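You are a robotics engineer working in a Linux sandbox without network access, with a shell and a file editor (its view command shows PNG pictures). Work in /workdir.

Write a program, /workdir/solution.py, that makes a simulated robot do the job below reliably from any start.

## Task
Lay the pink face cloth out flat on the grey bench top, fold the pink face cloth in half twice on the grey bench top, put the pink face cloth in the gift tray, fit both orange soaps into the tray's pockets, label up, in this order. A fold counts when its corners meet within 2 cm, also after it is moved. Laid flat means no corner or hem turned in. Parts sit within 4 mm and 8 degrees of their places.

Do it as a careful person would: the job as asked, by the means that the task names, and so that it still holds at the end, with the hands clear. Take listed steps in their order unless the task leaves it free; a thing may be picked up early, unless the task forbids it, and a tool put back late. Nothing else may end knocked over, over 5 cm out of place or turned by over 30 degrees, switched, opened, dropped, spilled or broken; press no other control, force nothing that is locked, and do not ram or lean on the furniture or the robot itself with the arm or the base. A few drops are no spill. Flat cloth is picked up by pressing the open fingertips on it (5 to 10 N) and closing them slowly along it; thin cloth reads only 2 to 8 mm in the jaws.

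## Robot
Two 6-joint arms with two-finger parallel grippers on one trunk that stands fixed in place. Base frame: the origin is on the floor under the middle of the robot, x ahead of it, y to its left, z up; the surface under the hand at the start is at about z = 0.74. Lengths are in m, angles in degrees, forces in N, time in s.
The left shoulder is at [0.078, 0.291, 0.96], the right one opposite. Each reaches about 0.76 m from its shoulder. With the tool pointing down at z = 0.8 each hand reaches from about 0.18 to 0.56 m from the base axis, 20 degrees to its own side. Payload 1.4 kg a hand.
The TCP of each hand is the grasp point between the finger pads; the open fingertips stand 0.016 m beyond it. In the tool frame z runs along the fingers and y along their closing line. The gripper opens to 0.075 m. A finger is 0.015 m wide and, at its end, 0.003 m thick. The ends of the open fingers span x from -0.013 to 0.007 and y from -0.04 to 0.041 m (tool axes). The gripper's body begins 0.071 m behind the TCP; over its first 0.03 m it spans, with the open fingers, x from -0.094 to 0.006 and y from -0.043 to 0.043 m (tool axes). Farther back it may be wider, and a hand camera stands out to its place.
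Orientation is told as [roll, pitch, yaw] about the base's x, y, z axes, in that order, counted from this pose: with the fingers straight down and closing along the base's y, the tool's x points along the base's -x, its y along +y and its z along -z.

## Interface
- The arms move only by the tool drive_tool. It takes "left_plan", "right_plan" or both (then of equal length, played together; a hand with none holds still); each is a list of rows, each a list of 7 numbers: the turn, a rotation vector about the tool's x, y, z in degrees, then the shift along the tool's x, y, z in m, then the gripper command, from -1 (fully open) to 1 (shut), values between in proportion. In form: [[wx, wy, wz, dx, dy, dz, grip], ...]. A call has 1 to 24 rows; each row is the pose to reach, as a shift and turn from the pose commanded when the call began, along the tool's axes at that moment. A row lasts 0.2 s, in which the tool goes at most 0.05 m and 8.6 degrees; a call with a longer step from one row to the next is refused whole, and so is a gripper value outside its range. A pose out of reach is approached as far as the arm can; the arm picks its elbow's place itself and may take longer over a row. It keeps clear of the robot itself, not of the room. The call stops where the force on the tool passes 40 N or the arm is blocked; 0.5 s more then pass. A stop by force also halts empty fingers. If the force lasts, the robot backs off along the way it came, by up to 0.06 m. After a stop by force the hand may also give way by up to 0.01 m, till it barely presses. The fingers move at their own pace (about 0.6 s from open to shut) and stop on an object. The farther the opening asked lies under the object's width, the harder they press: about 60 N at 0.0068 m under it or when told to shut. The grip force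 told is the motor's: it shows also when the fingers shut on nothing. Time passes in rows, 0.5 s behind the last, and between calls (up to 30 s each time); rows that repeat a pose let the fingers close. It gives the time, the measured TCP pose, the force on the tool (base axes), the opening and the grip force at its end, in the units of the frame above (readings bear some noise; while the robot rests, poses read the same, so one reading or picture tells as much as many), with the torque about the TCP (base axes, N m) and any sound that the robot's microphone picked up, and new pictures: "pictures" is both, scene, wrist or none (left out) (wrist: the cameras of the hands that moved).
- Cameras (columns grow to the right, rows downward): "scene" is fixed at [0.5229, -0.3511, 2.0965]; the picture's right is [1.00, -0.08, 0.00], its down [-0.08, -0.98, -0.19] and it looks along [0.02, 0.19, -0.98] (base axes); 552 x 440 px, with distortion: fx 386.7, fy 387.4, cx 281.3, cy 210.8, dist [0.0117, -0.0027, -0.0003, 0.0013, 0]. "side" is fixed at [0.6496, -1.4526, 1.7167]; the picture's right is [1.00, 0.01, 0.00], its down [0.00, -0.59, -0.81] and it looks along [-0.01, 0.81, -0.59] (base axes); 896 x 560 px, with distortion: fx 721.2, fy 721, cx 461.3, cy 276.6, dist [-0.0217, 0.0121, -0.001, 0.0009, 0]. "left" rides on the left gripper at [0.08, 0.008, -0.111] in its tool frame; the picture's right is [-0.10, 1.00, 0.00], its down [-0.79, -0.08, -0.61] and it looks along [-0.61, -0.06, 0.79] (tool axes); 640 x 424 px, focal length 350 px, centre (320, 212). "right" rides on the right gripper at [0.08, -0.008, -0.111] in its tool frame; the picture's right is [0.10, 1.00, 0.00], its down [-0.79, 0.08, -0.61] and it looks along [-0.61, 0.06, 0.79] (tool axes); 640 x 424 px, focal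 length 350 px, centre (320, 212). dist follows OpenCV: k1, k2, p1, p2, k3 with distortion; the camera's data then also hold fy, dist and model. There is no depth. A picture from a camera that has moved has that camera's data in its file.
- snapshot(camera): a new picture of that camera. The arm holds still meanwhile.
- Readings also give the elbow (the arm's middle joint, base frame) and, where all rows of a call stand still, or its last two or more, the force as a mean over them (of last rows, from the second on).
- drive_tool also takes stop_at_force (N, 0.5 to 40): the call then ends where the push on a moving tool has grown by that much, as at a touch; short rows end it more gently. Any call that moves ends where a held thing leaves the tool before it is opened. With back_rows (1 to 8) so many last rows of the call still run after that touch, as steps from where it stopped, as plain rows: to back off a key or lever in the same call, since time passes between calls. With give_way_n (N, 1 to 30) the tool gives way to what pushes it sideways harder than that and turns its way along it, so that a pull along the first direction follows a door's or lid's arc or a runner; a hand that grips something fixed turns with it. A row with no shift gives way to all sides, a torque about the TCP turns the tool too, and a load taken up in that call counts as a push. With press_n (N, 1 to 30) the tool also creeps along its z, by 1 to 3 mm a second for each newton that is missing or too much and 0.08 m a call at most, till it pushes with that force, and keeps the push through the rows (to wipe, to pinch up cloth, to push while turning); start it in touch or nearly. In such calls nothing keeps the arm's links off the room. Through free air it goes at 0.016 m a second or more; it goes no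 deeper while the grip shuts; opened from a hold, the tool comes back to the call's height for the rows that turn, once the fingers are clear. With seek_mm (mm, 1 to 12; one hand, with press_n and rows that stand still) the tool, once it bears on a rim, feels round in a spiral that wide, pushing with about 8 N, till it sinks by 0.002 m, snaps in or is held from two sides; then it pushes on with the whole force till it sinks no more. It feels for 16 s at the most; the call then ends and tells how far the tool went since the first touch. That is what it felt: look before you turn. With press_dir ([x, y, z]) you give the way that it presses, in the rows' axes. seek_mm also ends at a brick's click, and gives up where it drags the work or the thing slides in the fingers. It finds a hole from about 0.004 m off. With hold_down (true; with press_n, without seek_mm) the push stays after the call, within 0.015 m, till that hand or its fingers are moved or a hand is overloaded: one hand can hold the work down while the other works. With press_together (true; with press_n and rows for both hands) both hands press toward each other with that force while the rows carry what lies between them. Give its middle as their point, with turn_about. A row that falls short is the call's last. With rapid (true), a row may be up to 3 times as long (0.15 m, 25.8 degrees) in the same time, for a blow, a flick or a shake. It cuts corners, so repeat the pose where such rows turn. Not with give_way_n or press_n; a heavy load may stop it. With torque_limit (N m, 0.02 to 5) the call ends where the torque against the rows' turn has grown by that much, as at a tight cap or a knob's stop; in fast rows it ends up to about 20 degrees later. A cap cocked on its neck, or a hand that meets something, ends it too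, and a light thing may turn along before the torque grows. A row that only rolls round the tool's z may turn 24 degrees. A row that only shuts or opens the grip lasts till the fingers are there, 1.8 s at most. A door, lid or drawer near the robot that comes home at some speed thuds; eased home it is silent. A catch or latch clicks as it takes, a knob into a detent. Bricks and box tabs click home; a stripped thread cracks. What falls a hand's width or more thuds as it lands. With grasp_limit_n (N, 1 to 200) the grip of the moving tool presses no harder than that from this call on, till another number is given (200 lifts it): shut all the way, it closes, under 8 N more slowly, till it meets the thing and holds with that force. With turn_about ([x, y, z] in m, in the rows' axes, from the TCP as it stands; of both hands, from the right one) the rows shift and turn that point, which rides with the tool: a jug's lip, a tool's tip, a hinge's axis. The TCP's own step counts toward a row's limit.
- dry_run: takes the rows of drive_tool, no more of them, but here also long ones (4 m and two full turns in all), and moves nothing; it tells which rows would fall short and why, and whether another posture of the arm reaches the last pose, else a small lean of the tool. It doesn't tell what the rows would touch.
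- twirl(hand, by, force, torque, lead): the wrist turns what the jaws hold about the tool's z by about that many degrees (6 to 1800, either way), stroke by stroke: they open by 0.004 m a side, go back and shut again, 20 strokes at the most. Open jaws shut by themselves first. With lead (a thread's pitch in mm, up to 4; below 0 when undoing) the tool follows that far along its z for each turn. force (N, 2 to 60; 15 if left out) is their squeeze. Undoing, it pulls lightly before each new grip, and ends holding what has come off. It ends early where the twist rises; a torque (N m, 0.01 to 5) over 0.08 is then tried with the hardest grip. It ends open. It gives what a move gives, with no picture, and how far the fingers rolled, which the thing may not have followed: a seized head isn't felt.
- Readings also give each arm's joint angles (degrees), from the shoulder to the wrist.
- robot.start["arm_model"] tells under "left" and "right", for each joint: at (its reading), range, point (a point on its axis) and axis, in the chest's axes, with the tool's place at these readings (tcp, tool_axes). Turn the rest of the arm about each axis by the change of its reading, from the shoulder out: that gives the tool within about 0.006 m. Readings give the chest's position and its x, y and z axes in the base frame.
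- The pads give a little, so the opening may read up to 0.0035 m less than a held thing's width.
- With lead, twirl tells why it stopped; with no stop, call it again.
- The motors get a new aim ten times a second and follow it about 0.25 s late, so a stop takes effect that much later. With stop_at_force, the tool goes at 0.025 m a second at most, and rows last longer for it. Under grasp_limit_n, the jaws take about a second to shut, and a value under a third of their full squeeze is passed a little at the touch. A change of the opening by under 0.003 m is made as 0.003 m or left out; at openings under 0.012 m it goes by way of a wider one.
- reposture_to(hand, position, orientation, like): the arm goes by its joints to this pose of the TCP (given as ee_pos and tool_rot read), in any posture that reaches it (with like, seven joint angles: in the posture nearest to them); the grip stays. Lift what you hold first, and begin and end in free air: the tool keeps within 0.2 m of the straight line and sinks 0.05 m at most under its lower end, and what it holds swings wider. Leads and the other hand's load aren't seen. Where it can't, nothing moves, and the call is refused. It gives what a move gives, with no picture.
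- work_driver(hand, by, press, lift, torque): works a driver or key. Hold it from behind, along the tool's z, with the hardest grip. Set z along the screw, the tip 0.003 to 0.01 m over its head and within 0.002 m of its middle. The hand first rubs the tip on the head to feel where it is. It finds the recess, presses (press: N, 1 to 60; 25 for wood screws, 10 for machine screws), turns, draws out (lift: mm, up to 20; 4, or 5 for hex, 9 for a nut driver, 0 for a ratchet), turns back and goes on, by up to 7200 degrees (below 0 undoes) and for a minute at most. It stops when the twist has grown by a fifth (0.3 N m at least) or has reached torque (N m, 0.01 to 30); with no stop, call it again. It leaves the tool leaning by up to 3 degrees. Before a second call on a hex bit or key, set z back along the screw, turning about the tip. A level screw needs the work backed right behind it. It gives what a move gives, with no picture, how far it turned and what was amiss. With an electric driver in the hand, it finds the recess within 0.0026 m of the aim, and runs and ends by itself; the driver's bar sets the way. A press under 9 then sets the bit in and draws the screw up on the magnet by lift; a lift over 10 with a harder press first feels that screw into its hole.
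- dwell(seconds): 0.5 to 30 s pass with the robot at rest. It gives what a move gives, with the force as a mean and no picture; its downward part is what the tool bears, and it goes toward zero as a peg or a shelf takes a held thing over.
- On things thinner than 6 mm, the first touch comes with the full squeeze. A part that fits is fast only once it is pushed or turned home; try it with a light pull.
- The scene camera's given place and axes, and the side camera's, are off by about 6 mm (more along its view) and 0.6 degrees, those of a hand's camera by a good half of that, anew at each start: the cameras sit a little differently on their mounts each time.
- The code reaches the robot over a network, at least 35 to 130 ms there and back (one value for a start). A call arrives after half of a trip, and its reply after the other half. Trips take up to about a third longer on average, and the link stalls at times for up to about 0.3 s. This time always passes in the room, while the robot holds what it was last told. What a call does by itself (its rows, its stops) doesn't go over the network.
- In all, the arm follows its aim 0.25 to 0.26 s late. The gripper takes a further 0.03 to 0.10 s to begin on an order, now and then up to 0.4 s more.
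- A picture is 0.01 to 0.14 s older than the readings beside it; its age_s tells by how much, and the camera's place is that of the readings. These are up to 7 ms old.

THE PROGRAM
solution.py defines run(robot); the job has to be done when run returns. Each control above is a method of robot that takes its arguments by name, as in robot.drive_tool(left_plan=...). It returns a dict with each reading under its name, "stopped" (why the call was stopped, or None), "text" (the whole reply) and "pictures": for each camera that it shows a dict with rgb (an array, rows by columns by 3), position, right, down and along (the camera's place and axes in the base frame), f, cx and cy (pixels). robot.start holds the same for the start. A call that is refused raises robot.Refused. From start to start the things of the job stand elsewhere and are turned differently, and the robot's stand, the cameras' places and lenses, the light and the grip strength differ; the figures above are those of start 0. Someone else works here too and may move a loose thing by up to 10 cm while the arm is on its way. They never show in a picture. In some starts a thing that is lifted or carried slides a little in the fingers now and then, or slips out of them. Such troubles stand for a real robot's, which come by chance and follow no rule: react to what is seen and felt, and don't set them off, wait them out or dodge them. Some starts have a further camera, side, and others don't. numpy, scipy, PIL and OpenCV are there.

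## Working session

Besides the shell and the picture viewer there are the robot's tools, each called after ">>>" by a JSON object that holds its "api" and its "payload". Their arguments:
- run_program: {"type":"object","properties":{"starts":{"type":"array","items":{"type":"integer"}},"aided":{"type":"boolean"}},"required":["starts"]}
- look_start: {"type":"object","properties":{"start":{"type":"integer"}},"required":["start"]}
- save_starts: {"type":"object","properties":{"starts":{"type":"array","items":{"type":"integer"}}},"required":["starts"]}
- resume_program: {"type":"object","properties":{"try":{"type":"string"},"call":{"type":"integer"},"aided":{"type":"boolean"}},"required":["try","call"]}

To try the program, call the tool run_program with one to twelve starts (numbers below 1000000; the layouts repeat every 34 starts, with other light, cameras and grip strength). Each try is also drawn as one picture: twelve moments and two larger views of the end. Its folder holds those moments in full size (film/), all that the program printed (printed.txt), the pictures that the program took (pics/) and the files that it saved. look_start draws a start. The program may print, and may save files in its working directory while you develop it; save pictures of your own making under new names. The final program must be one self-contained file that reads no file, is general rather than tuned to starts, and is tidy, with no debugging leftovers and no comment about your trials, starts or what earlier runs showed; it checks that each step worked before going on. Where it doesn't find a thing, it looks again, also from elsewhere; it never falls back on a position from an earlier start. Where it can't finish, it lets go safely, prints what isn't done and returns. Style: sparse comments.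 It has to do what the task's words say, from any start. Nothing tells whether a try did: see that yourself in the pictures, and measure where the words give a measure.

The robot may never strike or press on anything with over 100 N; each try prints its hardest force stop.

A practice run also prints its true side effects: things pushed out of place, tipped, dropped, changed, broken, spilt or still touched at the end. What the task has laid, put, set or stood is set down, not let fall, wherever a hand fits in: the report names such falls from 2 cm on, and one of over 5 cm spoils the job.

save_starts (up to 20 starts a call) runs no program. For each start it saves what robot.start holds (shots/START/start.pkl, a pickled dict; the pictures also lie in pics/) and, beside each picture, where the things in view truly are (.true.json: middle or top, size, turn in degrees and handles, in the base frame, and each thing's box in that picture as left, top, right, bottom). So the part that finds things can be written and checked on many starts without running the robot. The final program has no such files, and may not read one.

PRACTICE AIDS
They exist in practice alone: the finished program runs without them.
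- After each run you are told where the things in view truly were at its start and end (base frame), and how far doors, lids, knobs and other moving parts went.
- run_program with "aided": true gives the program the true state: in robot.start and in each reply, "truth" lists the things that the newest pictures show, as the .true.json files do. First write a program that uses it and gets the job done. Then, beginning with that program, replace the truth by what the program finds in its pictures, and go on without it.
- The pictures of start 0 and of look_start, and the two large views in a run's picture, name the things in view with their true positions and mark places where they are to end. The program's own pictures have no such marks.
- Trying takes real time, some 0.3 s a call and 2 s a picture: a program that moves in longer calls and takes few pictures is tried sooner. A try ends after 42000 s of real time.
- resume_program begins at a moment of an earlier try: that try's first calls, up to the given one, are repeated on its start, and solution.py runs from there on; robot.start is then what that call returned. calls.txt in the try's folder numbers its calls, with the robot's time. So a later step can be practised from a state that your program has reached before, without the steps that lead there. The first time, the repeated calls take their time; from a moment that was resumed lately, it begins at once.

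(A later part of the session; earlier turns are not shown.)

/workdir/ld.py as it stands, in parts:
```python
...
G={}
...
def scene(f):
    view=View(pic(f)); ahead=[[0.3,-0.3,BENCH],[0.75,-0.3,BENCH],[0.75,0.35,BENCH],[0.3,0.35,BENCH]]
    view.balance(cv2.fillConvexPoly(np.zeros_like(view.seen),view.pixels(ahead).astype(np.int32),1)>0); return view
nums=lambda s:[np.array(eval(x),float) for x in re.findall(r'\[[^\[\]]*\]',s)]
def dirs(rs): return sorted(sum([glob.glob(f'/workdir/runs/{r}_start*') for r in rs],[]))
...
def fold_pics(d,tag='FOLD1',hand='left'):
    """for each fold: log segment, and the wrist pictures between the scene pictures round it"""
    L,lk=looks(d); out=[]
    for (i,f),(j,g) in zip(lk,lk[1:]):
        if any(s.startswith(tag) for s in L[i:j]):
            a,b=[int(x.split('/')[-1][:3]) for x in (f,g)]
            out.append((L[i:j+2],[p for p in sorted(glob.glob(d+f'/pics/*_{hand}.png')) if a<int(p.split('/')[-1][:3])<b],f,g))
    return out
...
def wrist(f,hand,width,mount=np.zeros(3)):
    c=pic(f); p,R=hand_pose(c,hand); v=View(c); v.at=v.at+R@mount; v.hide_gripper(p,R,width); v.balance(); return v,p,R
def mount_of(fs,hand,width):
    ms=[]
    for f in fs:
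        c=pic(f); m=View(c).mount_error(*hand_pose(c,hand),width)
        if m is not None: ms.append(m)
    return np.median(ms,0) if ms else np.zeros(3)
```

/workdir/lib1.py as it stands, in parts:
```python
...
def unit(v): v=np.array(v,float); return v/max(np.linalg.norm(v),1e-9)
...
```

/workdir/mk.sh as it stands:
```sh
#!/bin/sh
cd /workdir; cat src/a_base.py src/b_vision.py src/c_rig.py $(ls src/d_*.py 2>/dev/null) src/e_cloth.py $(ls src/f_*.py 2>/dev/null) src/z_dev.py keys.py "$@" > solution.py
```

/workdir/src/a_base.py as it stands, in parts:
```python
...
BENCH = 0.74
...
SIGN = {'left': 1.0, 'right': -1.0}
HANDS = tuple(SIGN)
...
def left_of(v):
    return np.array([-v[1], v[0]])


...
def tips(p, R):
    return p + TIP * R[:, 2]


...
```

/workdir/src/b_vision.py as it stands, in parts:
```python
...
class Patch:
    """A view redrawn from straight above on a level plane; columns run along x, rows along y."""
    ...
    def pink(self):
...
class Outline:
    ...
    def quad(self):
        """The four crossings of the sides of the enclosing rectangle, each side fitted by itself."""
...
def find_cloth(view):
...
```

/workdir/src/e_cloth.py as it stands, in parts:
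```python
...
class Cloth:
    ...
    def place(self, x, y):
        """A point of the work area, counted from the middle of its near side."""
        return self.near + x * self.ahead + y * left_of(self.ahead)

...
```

View /workdir/v/m0.png

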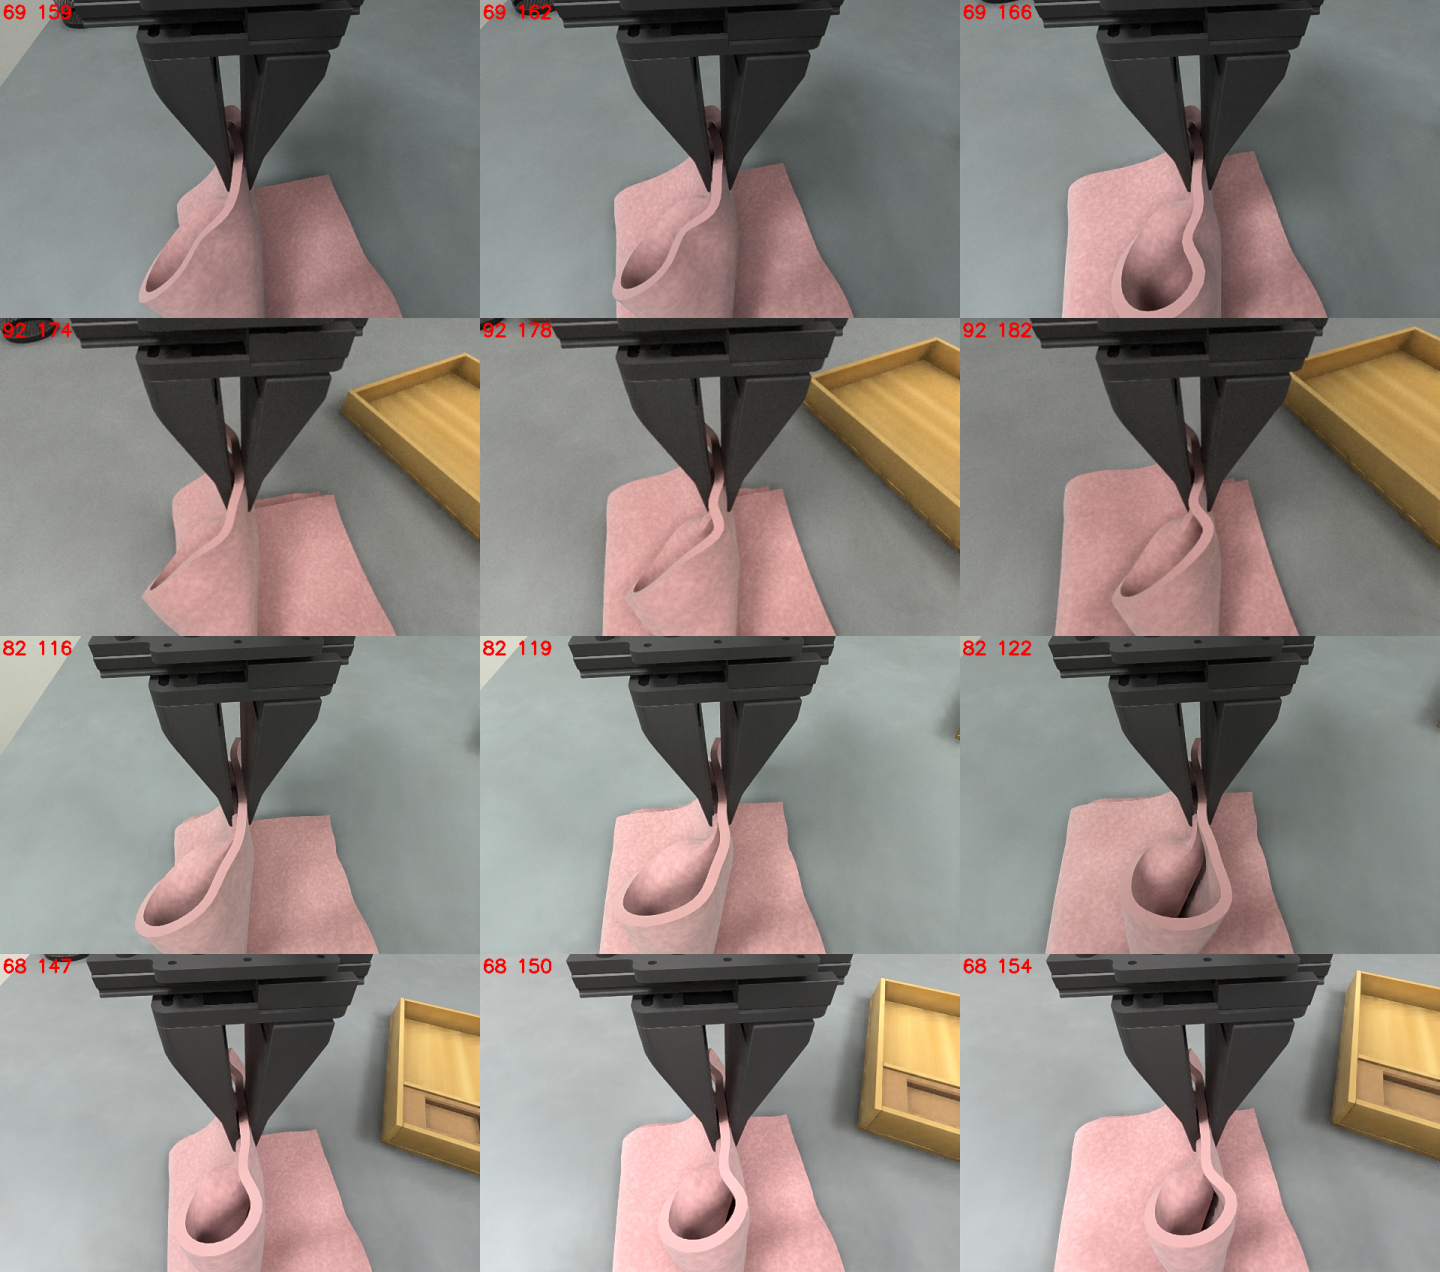

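```bash
cd /workdir; cat > r12.py <<'E'
from ld import *
def extent2(view,tip,way,out,z,s,lanes):
    patch=Patch(view,tip[:2]-0.17,tip[:2]+0.17,0.0007,BENCH+z); m=patch.pink()
    m=cv2.morphologyEx(m,cv2.MORPH_CLOSE,np.ones((5,5),np.uint8))
    c=max(cv2.findContours(m,cv2.RETR_EXTERNAL,cv2.CHAIN_APPROX_NONE)[0],key=cv2.contourArea)[:,0]
    P=(patch.place(c)-tip[:2])@np.array([way,out]).T
    res=[]
    for lo,hi in lanes:
        l=P[(P[:,1]>lo)&(P[:,1]<hi)]; ext=(s*l[:,0]).max(); res.append(np.median(l[s*l[:,0]>ext-0.015,0]))
    return np.array(res)
R=[]
for d in dirs(sys.argv[1:]):
    fp=fold_pics(d,'FOLD2','left')
    if not fp: continue
    seg,ps,f0,f1=fp[-1]
    if not seg[-1].startswith('ST fold2 B[') : continue
    B,C,D=nums(seg[-1])[:3]
    if abs(B).max()>40: continue
    q=find_cloth(scene(f0)).quad(); q=np.roll(q,-int(np.argmin((q+np.roll(q,-1,0))[:,0])),0)
    u=unit(q[2]+q[3]-q[0]-q[1]); v=unit(q[0]+q[3]-q[1]-q[2])
    lev=float([x for x in seg if x.strip().startswith('gauge l')][-1].split('level=')[1])/1000-0.003
    mount=mount_of(ps[:3],'left',0.053); row=[*B,*C,*D,(q[3]-q[2])@v*1000]
    for p in ps[-2:]:
        vw,pp,RR=wrist(p,'left',0.007,mount); tip=tips(pp,RR)
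        far=extent2(vw,tip,-v,u,lev+0.009,1,[(0.015,0.04)]); cr=extent2(vw,tip,-v,u,lev+0.022,-1,[(0.015,0.04),(-0.015,0.015),(-0.05,-0.02)])
        row+=[*far*1000,*(far-cr)*1000]
    R.append(row); print(d[-12:],np.round(row))
R=np.array(R); np.save('v/r12.npy',R)
y=R[:,4]-R[:,0]; print('D-B',y.mean(),y.std(),'C',R[:,2].std(),'D',R[:,4].std())
for nm,y in (('D-B',y),('C-B',R[:,2]-R[:,0]),('D',R[:,4])):
  for k in range(6,R.shape[1]):
    c=np.polyfit(R[:,k],y,1); X=np.c_[R[:,k],R[:,6],np.ones(len(R))]; b=np.linalg.lstsq(X,y,rcond=None)[0]
    print(nm,k,c,round((y-np.polyval(c,R[:,k])).std(),1),b,round((y-X@b).std(),1))
E
python3 r12.py 041 044 045
```

```text
/044_start10 [ -6.  -2. -14.  -4.  -1.   2. 272.  61. 135. 136. 138.  49. 133. 134. 135.]
/044_start19 [ -4.   3. -21.  -1.  -8.  -7. 271.  60. 130. 128. 125.  47. 124. 122. 121.]
s/044_start2 [-11. -11.  -7. -29. -10.   1. 273.  59. 135. 134. 135.  45. 129. 131. 131.]
/044_start29 [-10. -13. -10. -16.   1.  -8. 277.  59. 135. 136. 138.  48. 134. 135. 137.]
/044_start36 [ -6. -11. -12. -10.   3.   5. 271.  59. 133. 131. 129.  48. 130. 130. 128.]
/044_start38 [ -7. -13. -11.  -3.   4.   1. 275.  64. 140. 139. 139.  52. 138. 138. 138.]
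s/044_start4 [ -7.  -3.  -8.  -3.   4.  -1. 265.  58. 133. 133. 134.  46. 132. 132. 133.]
/044_start44 [ -8.   3. -10.  -2.   1.   0. 277.  61. 135. 135. 136.  50. 133. 133. 133.]
s/044_start5 [  3. -16.   0. -17.  21.  -3. 271.  65. 137. 136. 134.  53. 136. 135. 133.]
/044_start53 [ -6.   1. -13.   3.   1.  -1. 274.  58. 131. 130. 129.  48. 130. 129. 128.]
/044_start63 [ -4. -14.  -8. -10.   6.   0. 275.  61. 134. 134. 137.  50. 132. 133. 136.]
/045_start68 [ -9.  -9.  -6. -15.   9. -10. 275.  64. 138. 137. 136.  50. 138. 136. 135.]
/045_start69 [-11.   2. -10.   2.   5.   0. 272.  67. 137. 137. 135.  54. 136. 136. 133.]
/045_start71 [ -1.  -8. -15. -13.   2.  -8. 260.  61. 133. 130. 126.  45. 130. 127. 124.]
/045_start75 [-15.   2. -17. -10.  -9.   7. 276.  58. 138. 135. 131.  46. 135. 132. 128.]
/045_start77 [-12.   6. -23.  -8. -13.  -6. 278.  60. 132. 129. 128.  48. 128. 125. 125.]
/045_start80 [ -6.  -4.  -5. -20.   6. -19. 275.  62. 139. 137. 134.  49. 138. 136. 134.]
/045_start82 [-14.  -3. -14.  -4.  -7.   9. 274.  62. 139. 139. 139.  49. 139. 138. 138.]
/045_start83 [ -6.  -4.  -8.   2.   7.  -7. 275.  58. 130. 132. 134.  49. 130. 131. 133.]
/045_start84 [ -1. -11. -14. -16.   4. -13. 263.  60. 133. 134. 135.  46. 128. 127. 128.]
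/045_start92 [ -5.  10. -12.  -4.  -1. -14. 266.  59. 137. 134. 131.  44. 132. 128. 123.]
/045_start94 [  3. -20.  -6. -23.   8. -20. 262.  59. 129. 130. 132.  48. 129. 128. 128.]
/045_start99 [ -8. -11. -14. -19.   3.   5. 274.  61. 133. 135. 134.  49. 129. 134. 132.]
D-B 8.130434782608695 5.495487064113031 C 5.064424270803839 D 7.26412319707659
D-B 6 [  0.23 -54.26] 5.4 [  0.11   0.11 -54.26] 5.4
D-B 7 [  1.31 -71.41] 4.5 [   1.27    0.14 -105.71] 4.5
D-B 8 [   0.83 -103.38] 4.9 [   0.78    0.09 -122.8 ] 4.9
D-B 9 [   1.02 -128.9 ] 4.4 [   1.02    0.01 -130.66] 4.4
D-B 10 [  0.75 -91.79] 4.7 [   0.72    0.06 -105.46] 4.7
D-B 11 [  1.48 -63.49] 4.2 [  1.54  -0.07 -46.68] 4.1
D-B 12 [   0.98 -121.74] 4.1 [   0.98   -0.   -121.05] 4.1
D-B 13 [   1.01 -124.32] 3.6 [  1.09  -0.15 -93.58] 3.5
D-B 14 [  0.79 -94.88] 4.0 [  0.85  -0.13 -67.75] 4.0
C-B 6 [   0.51 -143.78] 4.8 [   0.26    0.26 -143.78] 4.8
C-B 7 [  0.62 -42.38] 5.2 [   0.46    0.48 -162.61] 4.6
C-B 8 [   1.05 -146.5 ] 4.3 [   0.88    0.36 -221.03] 4.0
C-B 9 [   1.17 -160.96] 3.9 [   1.      0.29 -219.18] 3.7
C-B 10 [   0.87 -121.01] 4.2 [   0.74    0.34 -195.94] 3.9
C-B 11 [  0.72 -39.27] 5.1 [   0.34    0.45 -142.13] 4.7
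C-B 12 [   1.   -136.43] 3.9 [   0.86    0.31 -202.44] 3.6
C-B 13 [   1.02 -139.53] 3.4 [   0.93    0.19 -177.28] 3.3
C-B 14 [   0.82 -111.59] 3.8 [   0.72    0.21 -155.18] 3.7
D 6 [ -0.37 100.78] 7.0 [ -0.18  -0.18 100.78] 7.0
D 7 [  1.38 -81.93] 6.5 [ 1.54 -0.48 38.36] 6.0
D 8 [  0.24 -30.85] 7.2 [ 0.45 -0.44 61.34] 6.9
D 9 [  0.52 -67.59] 7.1 [ 0.81 -0.54 39.64] 6.6
D 10 [  0.49 -64.29] 7.0 [ 0.7  -0.53 51.26] 6.5
D 11 [  1.5  -71.25] 6.3 [  2.18  -0.79 111.48] 5.1
D 12 [  0.6  -78.27] 6.9 [ 0.85 -0.57 43.19] 6.3
D 13 [  0.63 -81.89] 6.8 [ 1.02 -0.72 64.02] 5.9
D 14 [  0.54 -69.17] 6.8 [ 0.9  -0.74 86.52] 5.9
```

```bash
cd /workdir; cp src/e_cloth.py v/e_cloth_045.py; python3 - <<'E'
s=open('src/b_vision.py').read()
s=s.rstrip('\n')+'''


def span_of(view, xy, way, out, heights):
    """The length of a fold's lower part from its free end to its crease, along the side near xy; or None."""
    span = 0.0
    for ahead, z in zip((way, -way), heights):
        patch = Patch(view, xy - 0.17, xy + 0.17, 0.0008, BENCH + z)
        mask = cv2.morphologyEx(patch.pink(), cv2.MORPH_CLOSE, np.ones((5, 5), np.uint8))
        contours = cv2.findContours(mask, cv2.RETR_EXTERNAL, cv2.CHAIN_APPROX_NONE)[0]
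        if not contours:
            return None
        x, y = np.array([ahead, out]) @ (patch.place(max(contours, key=cv2.contourArea)[:, 0]) - xy).T
        end = abs(y - 0.015) < 0.05
        end &= x > x[end].max(initial=0) - 0.02
        depth = y[end].max(initial=0) - y
        lane = end & (depth > LANE[0]) & (depth < LANE[1])
        if not lane.any():
            return None
        span += np.median(x[lane])
    return span
LANE = [0.008, 0.03]
'''
open('src/b_vision.py','w').write(s)
E
cat > r13.py <<'E'
from ld import *
import pickle,os
lanes=[(0.008,0.03),(0.008,0.045),(0.015,0.06),(0.025,0.06)]
def spans(*a):
    o=[]
    for l in lanes:
        G['LANE'][:]=l; s=span_of(*a); o.append(np.nan if s is None else s*1000)
    return o
R1=[];R2=[]
for d in dirs(sys.argv[1:]):
    row=[]
    for h in HANDS:
        fp=fold_pics(d,'FOLD1',h)
        if not fp: break
        seg,ps,f0,f1=fp[0]
        if 'B-A' not in seg[-1]: break
        s=nums(seg[-1]); g,o=s[1 if h=='left' else 0]
        if abs(g)>40: break
        oc0=np.array(eval(seg[0].split('oc=')[1]))[:,:2]; k=np.argsort(oc0[:,0]); u=unit(oc0[k[2:]].mean(0)-oc0[k[:2]].mean(0)); out=SIGN[h]*left_of(u)
        lev=float([x for x in seg if x.strip().startswith('gauge '+h[0])][-1].split('level=')[1])/1000-0.0015
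        mount=mount_of(ps[:3],h,0.048); r=[g]
        for p in ps[-2:]:
            v,pp,RR=wrist(p,h,0.004,mount); r+=spans(v,tips(pp,RR)[:2],u,out,(lev+0.005,lev+0.011))
        row.append(r)
    if len(row)==2: R1.append(row)
    fp=fold_pics(d,'FOLD2','left')
    if not fp: continue
    seg,ps,f0,f1=fp[-1]
    if not seg[-1].startswith('ST fold2 B[') : continue
    B,C,D=nums(seg[-1])[:3]
    if abs(B).max()>40: continue
    q=find_cloth(scene(f0)).quad(); q=np.roll(q,-int(np.argmin((q+np.roll(q,-1,0))[:,0])),0)
    u=unit(q[2]+q[3]-q[0]-q[1]); v=unit(q[0]+q[3]-q[1]-q[2])
    lev=float([x for x in seg if x.strip().startswith('gauge l')][-1].split('level=')[1])/1000-0.003
    mount=mount_of(ps[:3],'left',0.053); row=[(D[0]+C[0])/2-B[0]]
    for p in ps[-2:]:
        vw,pp,RR=wrist(p,'left',0.007,mount); row+=spans(vw,tips(pp,RR)[:2],-v,u,(lev+0.009,lev+0.022))
    R2.append(row)
R1=np.array(R1); R2=np.array(R2); pickle.dump((R1,R2),open('v/r13.pkl','wb'))
for R in (R1.mean(1),R2):
    print('y',R[:,0].mean(),R[:,0].std(),len(R))
    for k in range(1,R.shape[1]):
        ok=~np.isnan(R[:,k]); c=np.polyfit(R[ok,k],R[ok,0],1); print(k,ok.sum(),R[ok,k].mean().round(1),R[ok,k].std().round(1),c,(R[ok,0]-np.polyval(c,R[ok,k])).std().round(1))
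E
python3 r13.py 044 045
```

```text
y 4.130434782608695 7.065250836041242 23
1 23 133.2 4.9 [ -1.32 179.8 ] 2.9
2 23 133.4 4.8 [ -1.34 182.83] 2.9
3 23 133.4 4.7 [ -1.38 188.13] 2.8
4 23 133.5 4.7 [ -1.39 189.59] 2.7
5 23 126.1 4.7 [ -1.3  168.23] 3.5
6 23 126.2 4.6 [ -1.35 173.95] 3.4
7 23 126.3 4.5 [ -1.37 177.24] 3.5
8 23 126.2 4.4 [ -1.38 177.91] 3.6
y 1.7391304347826086 4.945066854995803 23
1 23 134.8 2.9 [   0.91 -121.09] 4.2
2 23 134.5 3.1 [   0.95 -126.56] 3.9
3 23 133.7 3.4 [   1.06 -140.16] 3.4
4 23 133.3 3.4 [   1.09 -143.3 ] 3.2
5 23 132.7 3.7 [   1.01 -132.2 ] 3.2
6 23 132.1 3.9 [   1.02 -132.5 ] 3.0
7 23 131.3 4.2 [   1.02 -132.36] 2.5
8 23 131.0 4.3 [   0.99 -128.37] 2.4
```

```bash
cd /workdir; for d in runs/045_* runs/044_*; do echo $d; sed -n '/^STOW/,/^BED/p' $d/log.txt | grep -E "^  tray|^BED|plans|LEVEL|^ST (held|down|stow)" | head -8 | cut -c1-170; done 2>&1 | head -150
```

```text
runs/045_start68
  plans [(64, 8, 0), (11, 8, 270)]
  tray [12.808 -4.565  0.232] {'rough': 1.46, 'tray': [1.0]}
  LEVEL r layers=4 bench=3.6 step=9.5 trim=0.5
ST held B[-8, -10] C[-17, -11] D[-11, -7] max=21 z [4, 14, 27, 35] A [79, -471] top 46 t=210
  tray None {'rough': 0.2, 'tray': [0.24]}
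ST down B[-6, -9] C[-14, -12] D[-6, -9] max=18 z [31, 43, 57, 64] A [68, -639] top 73 t=222
ST stow B[-12, -4] C[-5, -15] D[8, -17] max=24 z [8, 8, 15, 24] A [26, -635] top 57 t=231
BED along -82.0 68.0 across -84.0 48.0 area 0.245 overhang -0.013 tray [ 0.52  -0.181]
runs/045_start69
  plans [(17, 8, 90), (8, 8, 180), (67, 8, 270)]
  tray [10.231 -0.68  -3.569] {'rough': 1.48, 'tray': [0.86]}
  LEVEL r layers=4 bench=6.0 step=11.7 trim=2.4
ST held B[1, -3] C[-8, -3] D[-2, -4] max=9 z [3, 10, 27, 36] A [58, -492] top 42 t=257
  tray None {'rough': 0.19, 'tray': [0.29]}
ST down B[2, -4] C[-5, -5] D[2, -5] max=7 z [31, 37, 56, 63] A [-328, -456] top 69 t=269
ST stow B[-6, 1] C[-12, 6] D[5, 0] max=18 z [8, 13, 22, 27] A [-359, -465] top 47 t=277
BED along -69.0 76.0 across -84.0 52.0 area 0.251 overhang -0.01 tray [ 0.398 -0.325]
runs/045_start71
  plans [(19, 14, 180), (32, 28, 270)]
  tray [44.623  0.741 -5.125] {'rough': 0.79, 'tray': [0.54, 0.61, 0.64, 0.66, 0.54, 0.62, 0.64, 0.61, 0.66, 0.66]}
  LEVEL r layers=4 bench=7.2 step=10.6 trim=1.4
ST held B[0, -8] C[-8, -18] D[-7, -10] max=20 z [3, 9, 25, 33] A [32, -502] top 42 t=214
  tray None {'rough': 0.17, 'tray': [0.05]}
ST down B[-40, -52] C[-45, -64] D[-44, -58] max=78 z [8, 27, 43, 53] A [315, -486] top 64 t=225
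ST stow B[-53, -64] C[-74, -65] D[-59, -63] max=98 z [8, 8, 14, 22] A [315, -486] top 64 t=234
BED along -25.0 117.0 across -92.0 45.0 area 0.24 overhang 0.019 tray [ 0.473 -0.223]
runs/045_start75
  plans [(11, 8, 180), (64, 8, 270)]
  tray [ 0.305 -9.667 -2.584] {'rough': 1.45, 'tray': [0.99]}
  LEVEL r layers=4 bench=2.5 step=9.0 trim=0.0
ST held B[3, 3] C[-12, -6] D[-8, -1] max=17 z [7, 13, 31, 33] A [9, -475] top 39 t=185
  tray None {'rough': 0.22, 'tray': [0.33, 0.35, 0.33, 0.34, 0.33, 0.35, 0.3, 0.09, 0.32, 0.34]}
ST down B[4, 2] C[-8, -7] D[-4, -4] max=14 z [23, 34, 54, 55] A [-65, -649] top 57 t=198
ST stow B[-8, -8] C[-23, -13] D[-15, -5] max=27 z [8, 10, 15, 34] A [-85, -641] top 47 t=206
BED along -83.0 72.0 across -96.0 46.0 area 0.265 overhang -0.001 tray [ 0.499 -0.305]
runs/045_start77
  plans [(80, 18, 0), (24, 18, 180), (41, 38, 270)]
  tray [ 3.175  6.322 -8.851] {'rough': 1.45, 'tray': [0.94]}
  LEVEL r layers=4 bench=1.5 step=9.4 trim=0.3
ST held B[2, 6] C[-2, -7] D[-9, -4] max=15 z [6, 22, 25, 41] A [130, -462] top 41 t=209
  tray None {'rough': 0.15, 'tray': [0.2]}
ST down B[-7, 39] C[-10, 25] D[-14, 26] max=40 z [33, 48, 51, 68] A [415, -445] top 68 t=220
ST stow B[-16, 25] C[-37, 19] D[-33, 20] max=41 z [33, 11, 8, 19] A [415, -445] top 46 t=229
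BED along -55.0 90.0 across -104.0 44.0 area 0.277 overhang 0.007 tray [ 0.544 -0.074]
runs/045_start80
  plans [(10, 2, 90), (3, 2, 180), (62, 2, 270)]
  tray [16.224 -0.731 -4.944] {'rough': 1.44, 'tray': [0.86]}
  LEVEL r layers=4 bench=4.0 step=10.3 trim=1.2
ST held B[0, -7] C[-14, -26] D[-8, -25] max=30 z [9, 11, 30, 31] A [60, -457] top 40 t=185
  tray None {'rough': 0.23, 'tray': [0.3, 0.32, 0.33, 0.32, 0.33, 0.32, 0.33, 0.32, 0.32, 0.32]}
ST down B[0, -7] C[-10, -28] D[-4, -26] max=30 z [34, 35, 57, 56] A [-294, -443] top 66 t=197
ST stow B[-11, -2] C[-11, -20] D[0, -21] max=23 z [12, 10, 14, 24] A [-316, -454] top 53 t=205
BED along -61.0 95.0 across -90.0 48.0 area 0.242 overhang -0.007 tray [ 0.434 -0.248]
runs/045_start82
  plans [(60, 6, 0), (25, 20, 270)]
  tray [ 1.892 -2.508 -3.321] {'rough': 1.47, 'tray': [1.0]}
  LEVEL r layers=4 bench=3.3 step=8.3 trim=-0.6
ST held B[2, -6] C[-7, -5] D[-7, 5] max=14 z [7, 9, 18, 39] A [-1, -462] top 44 t=165
  tray None {'rough': 0.19, 'tray': [0.21]}
ST down B[9, -11] C[0, -11] D[1, -2] max=14 z [23, 33, 42, 65] A [87, -775] top 65 t=178
ST stow B[-5, -12] C[-21, -13] D[-18, -6] max=25 z [8, 8, 23, 35] A [71, -772] top 42 t=186
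BED along -75.0 74.0 across -88.0 55.0 area 0.255 overhang -0.009 tray [ 0.583 -0.383]
runs/045_start83
  plans [(23, 20, 180), (46, 40, 270)]
  tray [ 6.923  9.735 -4.066] {'rough': 0.76, 'tray': [0.75, 0.61, 0.61, 0.65, 0.61, 0.99, 0.6, 0.73, 0.65, 0.99]}
  LEVEL r layers=4 bench=5.1 step=9.6 trim=0.5
ST held B[-2, -5] C[-19, 2] D[-9, -7] max=19 z [8, 15, 37, 32] A [45, -491] top 39 t=205
  tray None {'rough': 0.18, 'tray': [0.03]}
ST down B[-1, -6] C[-14, 1] D[-4, -11] max=16 z [27, 36, 61, 54] A [42, -518] top 61 t=216
ST stow B[-11, -13] C[-18, -6] D[-5, -20] max=21 z [10, 8, 24, 37] A [21, -510] top 52 t=224
BED along -51.0 94.0 across -71.0 63.0 area 0.231 overhang -0.002 tray [ 0.442 -0.143]
runs/045_start84
  plans [(28, 20, 180), (45, 44, 270)]
  tray [ 14.53  -15.382  -1.518] {'rough': 1.47, 'tray': [0.99]}
  LEVEL r layers=4 bench=5.9 step=9.2 trim=0.2
ST held B[-3, -9] C[-13, -15] D[-13, -18] max=23 z [6, 10, 24, 30] A [-6, -491] top 37 t=176
  tray None {'rough': 0.17, 'tray': [0.05]}
ST down B[-2, -9] C[-10, -16] D[-9, -21] max=23 z [29, 34, 48, 53] A [325, -648] top 57 t=190
ST stow B[6, -13] C[-12, -15] D[2, -19] max=19 z [8, 8, 15, 24] A [300, -659] top 46 t=198
BED along -69.0 83.0 across -89.0 49.0 area 0.265 overhang -0.008 tray [ 0.513 -0.469]
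runs/045_start92
  plans [(75, 14, 0), (21, 14, 180), (20, 18, 270)]
  tray [ 0.216  3.462 -3.18 ] {'rough': 1.47, 'tray': [1.0]}
  LEVEL r layers=4 bench=1.8 step=8.1 trim=-0.8
ST held B[-2, 11] C[-10, -4] D[-7, -18] max=29 z [15, 20, 25, 37] A [99, -465] top 37 t=257
  tray None {'rough': 0.21, 'tray': [0.19, 0.08, 0.08, 0.06, 0.07, 0.08, 0.08, 0.09, 0.06, 0.07]}
ST down B[-1, 12] C[-8, -4] D[-4, -17] max=28 z [36, 42, 48, 57] A [-301, -518] top 61 t=269
ST stow B[-8, 2] C[-18, -9] D[-1, -25] max=28 z [9, 18, 19, 14] A [-317, -520] top 53 t=279
BED along -72.0 80.0 across -91.0 48.0 area 0.244 overhang -0.006 tray [ 0.471 -0.144]
runs/045_start94
  plans [(19, 16, 0), (72, 16, 90), (28, 16, 270)]
  tray [ -2.917 -17.39  -13.926] {'rough': 0.69, 'tray': [0.51, 0.97, 0.97, 0.97, 0.97, 0.97, 0.97, 0.97, 0.97, 0.97]}
  LEVEL r layers=4 bench=5.5 step=9.5 trim=0.5
ST held B[-11, -12] C[-18, -20] D[-12, -18] max=27 z [7, 3, 23, 27] A [-49, -497] top 43 t=249
  tray None {'rough': 0.21, 'tray': [0.15, 0.09, 0.1, 0.1, 0.1, 0.09, 0.1, 0.09, 0.09, 0.09]}
ST down B[-11, -13] C[-16, -21] D[-11, -20] max=27 z [35, 31, 54, 55] A [-342, -539] top 67 t=263
ST stow B[-21, -13] C[-27, -18] D[-11, -23] max=33 z [12, 8, 15, 24] A [-359, -540] top 51 t=271
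BED along -86.0 66.0 across -91.0 43.0 area 0.255 overhang -0.006 tray [ 0.421 -0.36 ]
runs/045_start99
  plans [(23, 20, 180), (50, 44, 270)]
  tray [ 89.867  59.521 -27.807] {'rough': 0.8, 'tray': [0.3, 0.53, 0.71, 0.52, 0.71, 0.47, 0.71, 0.52, 0.71, 0.65]}
  LEVEL r layers=4 bench=8.5 step=12.4 trim=3.0
ST held B[-2, -19] C[-16, -24] D[-11, -11] max=29 z [9, 11, 25, 30] A [74, -495] top 40 t=256
  tray None {'rough': 0.11, 'tray': [0.02]}
ST down B[-1, -20] C[-13, -20] D[-8, -13] max=24 z [44, 46, 63, 66] A [75, -581] top 71 t=266
ST stow B[-17, -13] C[-29, -19] D[-14, -8] max=34 z [32, 24, 38, 50] A [62, -592] top 57 t=277
BED along 6.0 149.0 across -161.0 -17.0 area 0.247 overhang 0.064 tray [ 0.457 -0.134]
runs/044_start10
  plans []
  plans [(9, 49, 8, 0)]
  LEVEL r layers=4 bench=1.5 step=10.4 trim=1.1
ST held B[-4, 1] C[-13, 2] D[-15, -5] max=16 z [8, 11, 19, 36] A [21, -397] top 40 t=226
ST down B[-4, 1] C[-12, 3] D[-12, -2] max=12 z [23, 27, 36, 53] A [56, -371] top 53 t=237
ST stow B[-14, -9] C[-20, -9] D[-9, -11] max=22 z [3, 3, 8, 27] A [31, -387] top 41 t=248
  plans [(0, -1, 0, 0)]
  LEVEL r layers=4 bench=2.5 step=10.7 trim=1.6
runs/044_start19
  plans [(4, -1, 4, 0)]
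  LEVEL r layers=4 bench=2.8 step=9.9 trim=0.9
ST held B[-4, 2] C[-16, 1] D[-6, -8] max=16 z [3, 12, 17, 37] A [65, -487] top 44 t=204
ST down B[7, 1] C[-6, 2] D[6, -8] max=16 z [24, 25, 37, 55] A [37, -426] top 60 t=213
ST stow B[11, 9] C[-13, 1] D[-1, -2] max=25 z [3, 8, 5, 17] A [30, -439] top 34 t=223
  plans []
  plans []
  plans [(18, 54, 16, 0)]
runs/044_start2
  plans [(1, -218, 0, 0)]
ST held B[-17, -8] C[-17, -19] D[-19, 10] max=29 z [3, 9, 25, 21] A [-30, -459] top 40 t=229
ST down B[-17, -10] C[-23, -16] D[-24, 15] max=31 z [9, 15, 33, 29] A [18, -400] top 46 t=240
ST stow B[-19, -4] C[-17, -24] D[-19, 6] max=30 z [3, 3, 3, 19] A [-8, -380] top 37 t=281
  plans [(20, 44, 0, 180), (40, 44, 38, 270)]
  tray [ 3.683  1.077 -1.437]
  LEVEL r layers=4 bench=1.8 step=8.7 trim=-0.2
ST held B[-11, 2] C[-3, -10] D[-17, -3] max=17 z [6, 15, 18, 28] A [8, -370] top 38 t=309
runs/044_start29
  plans [(1, 4, 0, 0)]
  LEVEL r layers=4 bench=1.6 step=8.4 trim=-0.5
ST held B[-1, -15] C[-17, -16] D[-9, -7] max=23 z [2, 10, 36, 36] A [13, -442] top 44 t=173
ST down B[1, -19] C[-11, -19] D[-3, -11] max=22 z [15, 29, 58, 55] A [35, -391] top 61 t=181
ST stow B[-11, -7] C[-10, -11] D[5, -6] max=16 z [3, 3, 15, 23] A [7, -406] top 44 t=192
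  plans [(1, -219, 0, 0), (16, -39, 0, 0)]
ST held B[-12, -8] C[-5, -4] D[12, -4] max=24 z [19, 26, 39, 41] A [-32, -408] top 44 t=221
ST down B[-11, -9] C[-5, -5] D[13, -4] max=25 z [23, 30, 43, 46] A [-6, -392] top 50 t=231
runs/044_start36
  plans []
  plans [(3, 37, 2, 0)]
  LEVEL r layers=4 bench=2.2 step=9.3 trim=0.3
ST held B[1, -5] C[-10, -8] D[-6, -6] max=13 z [9, 12, 22, 27] A [75, -356] top 45 t=242
ST down B[1, -4] C[-8, -6] D[-4, -4] max=10 z [29, 32, 44, 48] A [42, -348] top 53 t=254
```

```bash
cd /workdir; sed -n '/^BED/,$p' runs/045_start71/log.txt | grep -vE "sight|touch" | cut -c1-150 | head -70; for d in runs/045_*; do echo $d $(grep -E "^(LOOK|LAY|PULL|SHAKE|FOLD1)" $d/log.txt | sed -E 's/LOOK t=([0-9]+).*area=([0-9.]+).*/\1:\2/; s/^(PULL|SHAKE|LAY [a-z]+).*/\1/' | sed '/FOLD1/q' | tr '\n' ' '); done
```

```text
BED along -25.0 117.0 across -92.0 45.0 area 0.24 overhang 0.019 tray [ 0.473 -0.223]
SHAKE right [ 0.487 -0.195] True
  pinch   t=248 r p=[ 0.494 -0.182  0.766] e=[-2.  -6.7  4.3] rot=[-2.  0. -2.] F=[-1.  0. 11.] w=0.0039 ff=52.5
  carry   t=250 r p=[ 0.503 -0.178  0.855] e=[ 6.9 -2.7 -0.8] rot=[-1. -2. -1.] F=[-1.  0. -3.] w=0.0039 ff=51.7
  carry   t=255 r p=[0.525 0.138 1.135] e=[-3.2 -1.  -9.9] rot=[ -0. -72.  43.] F=[ -9. -10.  -7.] w=0.0037 ff=52.4
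  carry   t=259 r p=[0.323 0.148 0.771] e=[5.8 0.8 8.2] rot=[  2. -11.  42.] F=[-2. -4.  6.] w=0.0036 ff=52.1
LOOK t=269/574 area=0.30 angles=[99, 118, 121, 126, 76, 115] open=0.29 top=0.81 oc=[[0.415, 0.127, 0.779], [0.417, 0.097, 0.765], [0.484, 0.091, 0.743
  holds [] []
PULL left [0.355 0.186] [0.28 0.27]
  | ['stopped in row 7 (left hand): the held thing left the tool; the commanded pose is now the measured one']
  pinch   t=283 l p=[0.374 0.177 0.76 ] e=[ 0.4 -1.4  3.1] rot=[ -0.  -0. -51.] F=[ 1. -2. 11.] w=0.0096 ff=51.7
  carry   t=284 l p=[0.369 0.189 0.797] e=[ 5.7 -1.4  0.9] rot=[  0.  -1. -51.] F=[ 6. -3. -1.] w=0.0092 ff=51.1
  carry   t=286 l p=[0.299 0.259 0.764] e=[-0.3 -2.9  1.1] rot=[ -0.   1. -54.] F=[ 1. -2.  6.] w=0.0092 ff=50.8
LOOK t=293/635 area=0.35 angles=[96, 130, 124, 135, 84, 130] open=0.36 top=0.798 oc=[[0.342, 0.2, 0.774], [0.352, 0.184, 0.755], [0.418, 0.132, 0.743]
  holds [] []
PULL left [0.265 0.148] [0.31 0.03]
  pinch   t=306 l p=[0.28  0.165 0.76 ] e=[ 3.2 -1.7  2.7] rot=[-1. -0. 59.] F=[-0.  1. 14.] w=0.0099 ff=52.2
  carry   t=308 l p=[0.293 0.147 0.799] e=[ 9.7 -1.8  3.4] rot=[-2. -1. 59.] F=[ 2.  1. -3.] w=0.0083 ff=42.4
  carry   t=309 l p=[0.326 0.048 0.768] e=[ 4.7 -0.5  5. ] rot=[-1. -0. 48.] F=[-5.  5.  4.] w=0.008 ff=42.0
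LOOK t=316/679 area=0.32 angles=[83, 125, 99, 124, 56, 125] open=0.33 top=0.775 oc=[[0.385, 0.101, 0.76], [0.357, 0.148, 0.751], [0.43, 0.108, 0.743],
  holds [] []
PULL left [0.288 0.179] [0.28 0.27]
  pinch   t=328 l p=[0.303 0.173 0.759] e=[-3.4 -0.1  2.1] rot=[ -0.   0. -25.] F=[ 0.  0. 13.] w=0.01 ff=49.9
  carry   t=329 l p=[0.306 0.188 0.795] e=[ 1.   0.8 -1.1] rot=[ -0.  -1. -24.] F=[-1. -0. -3.] w=0.0096 ff=48.6
  carry   t=331 l p=[0.296 0.263 0.765] e=[-2.6 -0.7  2.3] rot=[ -0.   0. -37.] F=[ 0. -1.  4.] w=0.0093 ff=46.3
LOOK t=338/728 area=0.32 angles=[96, 118, 58, 120, 101] open=0.33 top=0.773 oc=[[0.346, 0.169, 0.76], [0.335, 0.221, 0.753], [0.395, 0.162, 0.743], [0
  holds [] []
PULL left [0.267 0.108] [0.31 0.03]
  pinch   t=350 l p=[0.288 0.122 0.762] e=[ 9.1 -4.4  4.6] rot=[-2.  0. 60.] F=[-1. -0. 14.] w=0.0088 ff=28.7
  carry   t=351 l p=[0.294 0.109 0.797] e=[ 8.6 -6.   0.7] rot=[-2.  0. 60.] F=[ 0.  1. -3.] w=0.0083 ff=25.9
  carry   t=353 l p=[0.324 0.048 0.767] e=[ 2.5 -1.1  4.3] rot=[-0.  0. 50.] F=[-4.  4.  2.] w=0.0083 ff=25.7
LOOK t=364/771 area=0.33 angles=[75, 114, 99, 125, 74, 131] open=0.34 top=0.774 oc=[[0.376, 0.102, 0.756], [0.344, 0.156, 0.753], [0.421, 0.12, 0.743]
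  holds [] []
PULL left [0.371 0.27 ] [0.55 0.32]
  pinch   t=379 l p=[0.364 0.26  0.755] e=[-0.5  1.2 -2.4] rot=[  -0.   -0. -113.] F=[-1. -1.  8.] w=0.0043 ff=52.5
  carry   t=381 l p=[0.395 0.266 0.796] e=[ 4.2 -0.4  0.3] rot=[   1.    0. -112.] F=[-1. -1. -3.] w=0.0043 ff=52.6
  carry   t=383 l p=[0.547 0.309 0.766] e=[3.9 0.1 3.3] rot=[  0.   0. -94.] F=[-13.   1.   1.] w=0.0042 ff=51.8
LOOK t=391/806 area=0.34 angles=[111, 103, 110, 66, 128, 79] open=0.34 top=0.771 oc=[[0.459, 0.174, 0.757], [0.482, 0.233, 0.752], [0.496, 0.149, 0.74
  holds [] []
PULL left [0.37  0.159] [0.31 0.03]
  pinch   t=403 l p=[0.391 0.179 0.758] e=[1.5 1.2 1.5] rot=[ 0. -0. 36.] F=[-2. -0. 11.] w=0.0104 ff=49.7
  carry   t=404 l p=[0.383 0.158 0.794] e=[ 2.9 -0.7 -1.6] rot=[-1. -0. 36.] F=[-1.  1. -4.] w=0.009 ff=41.6
  carry   t=406 l p=[0.329 0.048 0.765] e=[-0.2 -1.   2.4] rot=[-0.  0. 46.] F=[1. 1. 4.] w=0.0088 ff=40.6
LOOK t=413/852 area=0.33 angles=[105, 119, 82, 121, 93] open=0.34 top=0.774 oc=[[0.395, 0.082, 0.757], [0.403, 0.137, 0.751], [0.447, 0.064, 0.743], [
  holds [] []
PULL left [0.364 0.191] [0.28 0.27]
  pinch   t=426 l p=[0.379 0.18  0.759] e=[1.4 0.1 2.3] rot=[  1.   0. -50.] F=[ 0.  0. 11.] w=0.0096 ff=52.0
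  carry   t=427 l p=[0.373 0.191 0.797] e=[ 8.5 -0.9  0.7] rot=[  1.  -1. -50.] F=[ 5. -3. -1.] w=0.0091 ff=49.3
  carry   t=428 l p=[0.293 0.262 0.765] e=[0.4 3.4 1.8] rot=[  0.   1. -45.] F=[-1. -2.  8.] w=0.0089 ff=49.0
LOOK t=440/904 area=0.34 angles=[99, 123, 87, 111, 114] open=0.34 top=0.779 oc=[[0.333, 0.17, 0.757], [0.331, 0.221, 0.752], [0.394, 0.165, 0.743], [0
  | EXC ion.py", line 1892, in run
    try: real_run(robot)
         ~~~~~~~~^^^^^^^
  File "solution.py", line 1880, in run
    step()
    ~~~~^^
  File "solution.py", line 1572, in finish
    outline = self.spread(outline, rounds and outline.area < 0.56 * CLOTH ** 2)
  File "solution.py", line 1306, in spread
    before, outline = outline, self.attempt(move, outline, *details)
                               ~~~~~~~~~~~~^^^^^^^^^^^^^^^^^^^^^^^^^
  File "solution.py", line 1123, in attempt
    if NOW[0] > VAR['cap']: raise TimeoutError  #DEV
                            ^^^^^^^^^^^^^^^^^^
TimeoutError

END 440.4  tray [0.475, -0.211] -136.0
runs/045_start68 3:0.40 PULL 35:0.77 LAY edge 69:0.99 FOLD1
runs/045_start69 4:0.42 PULL 36:0.80 PULL 62:0.60 LAY edge 106:0.97 LAY edge 139:1.01 FOLD1
runs/045_start71 4:0.36 PULL 24:0.45 PULL 46:0.69 PULL 70:0.84 LAY edge 107:0.99 FOLD1
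runs/045_start75 4:0.40 PULL 31:0.79 LAY edge 78:1.01 FOLD1
runs/045_start77 3:0.38 PULL 23:0.79 PULL 50:0.82 LAY corner 102:1.00 FOLD1
runs/045_start80 3:0.39 PULL 33:0.79 LAY corner 78:0.99 FOLD1
runs/045_start82 4:0.50 PULL 30:0.77 LAY edge 62:1.02 FOLD1
runs/045_start83 3:0.49 PULL 27:0.78 PULL 56:0.83 LAY corner 101:1.01 FOLD1
runs/045_start84 4:0.37 PULL 31:0.78 LAY edge 64:1.00 FOLD1
runs/045_start92 3:0.38 PULL 30:0.61 LAY edge 67:0.65 LAY edge 100:0.66 LAY edge 143:1.00 FOLD1
runs/045_start94 4:0.39 PULL 34:0.50 PULL 62:0.73 PULL 92:0.81 LAY edge 124:1.03 FOLD1
runs/045_start99 3:0.43 PULL 29:0.80 PULL 51:0.80 LAY corner 104:0.88 LAY edge 140:1.02 FOLD1
```

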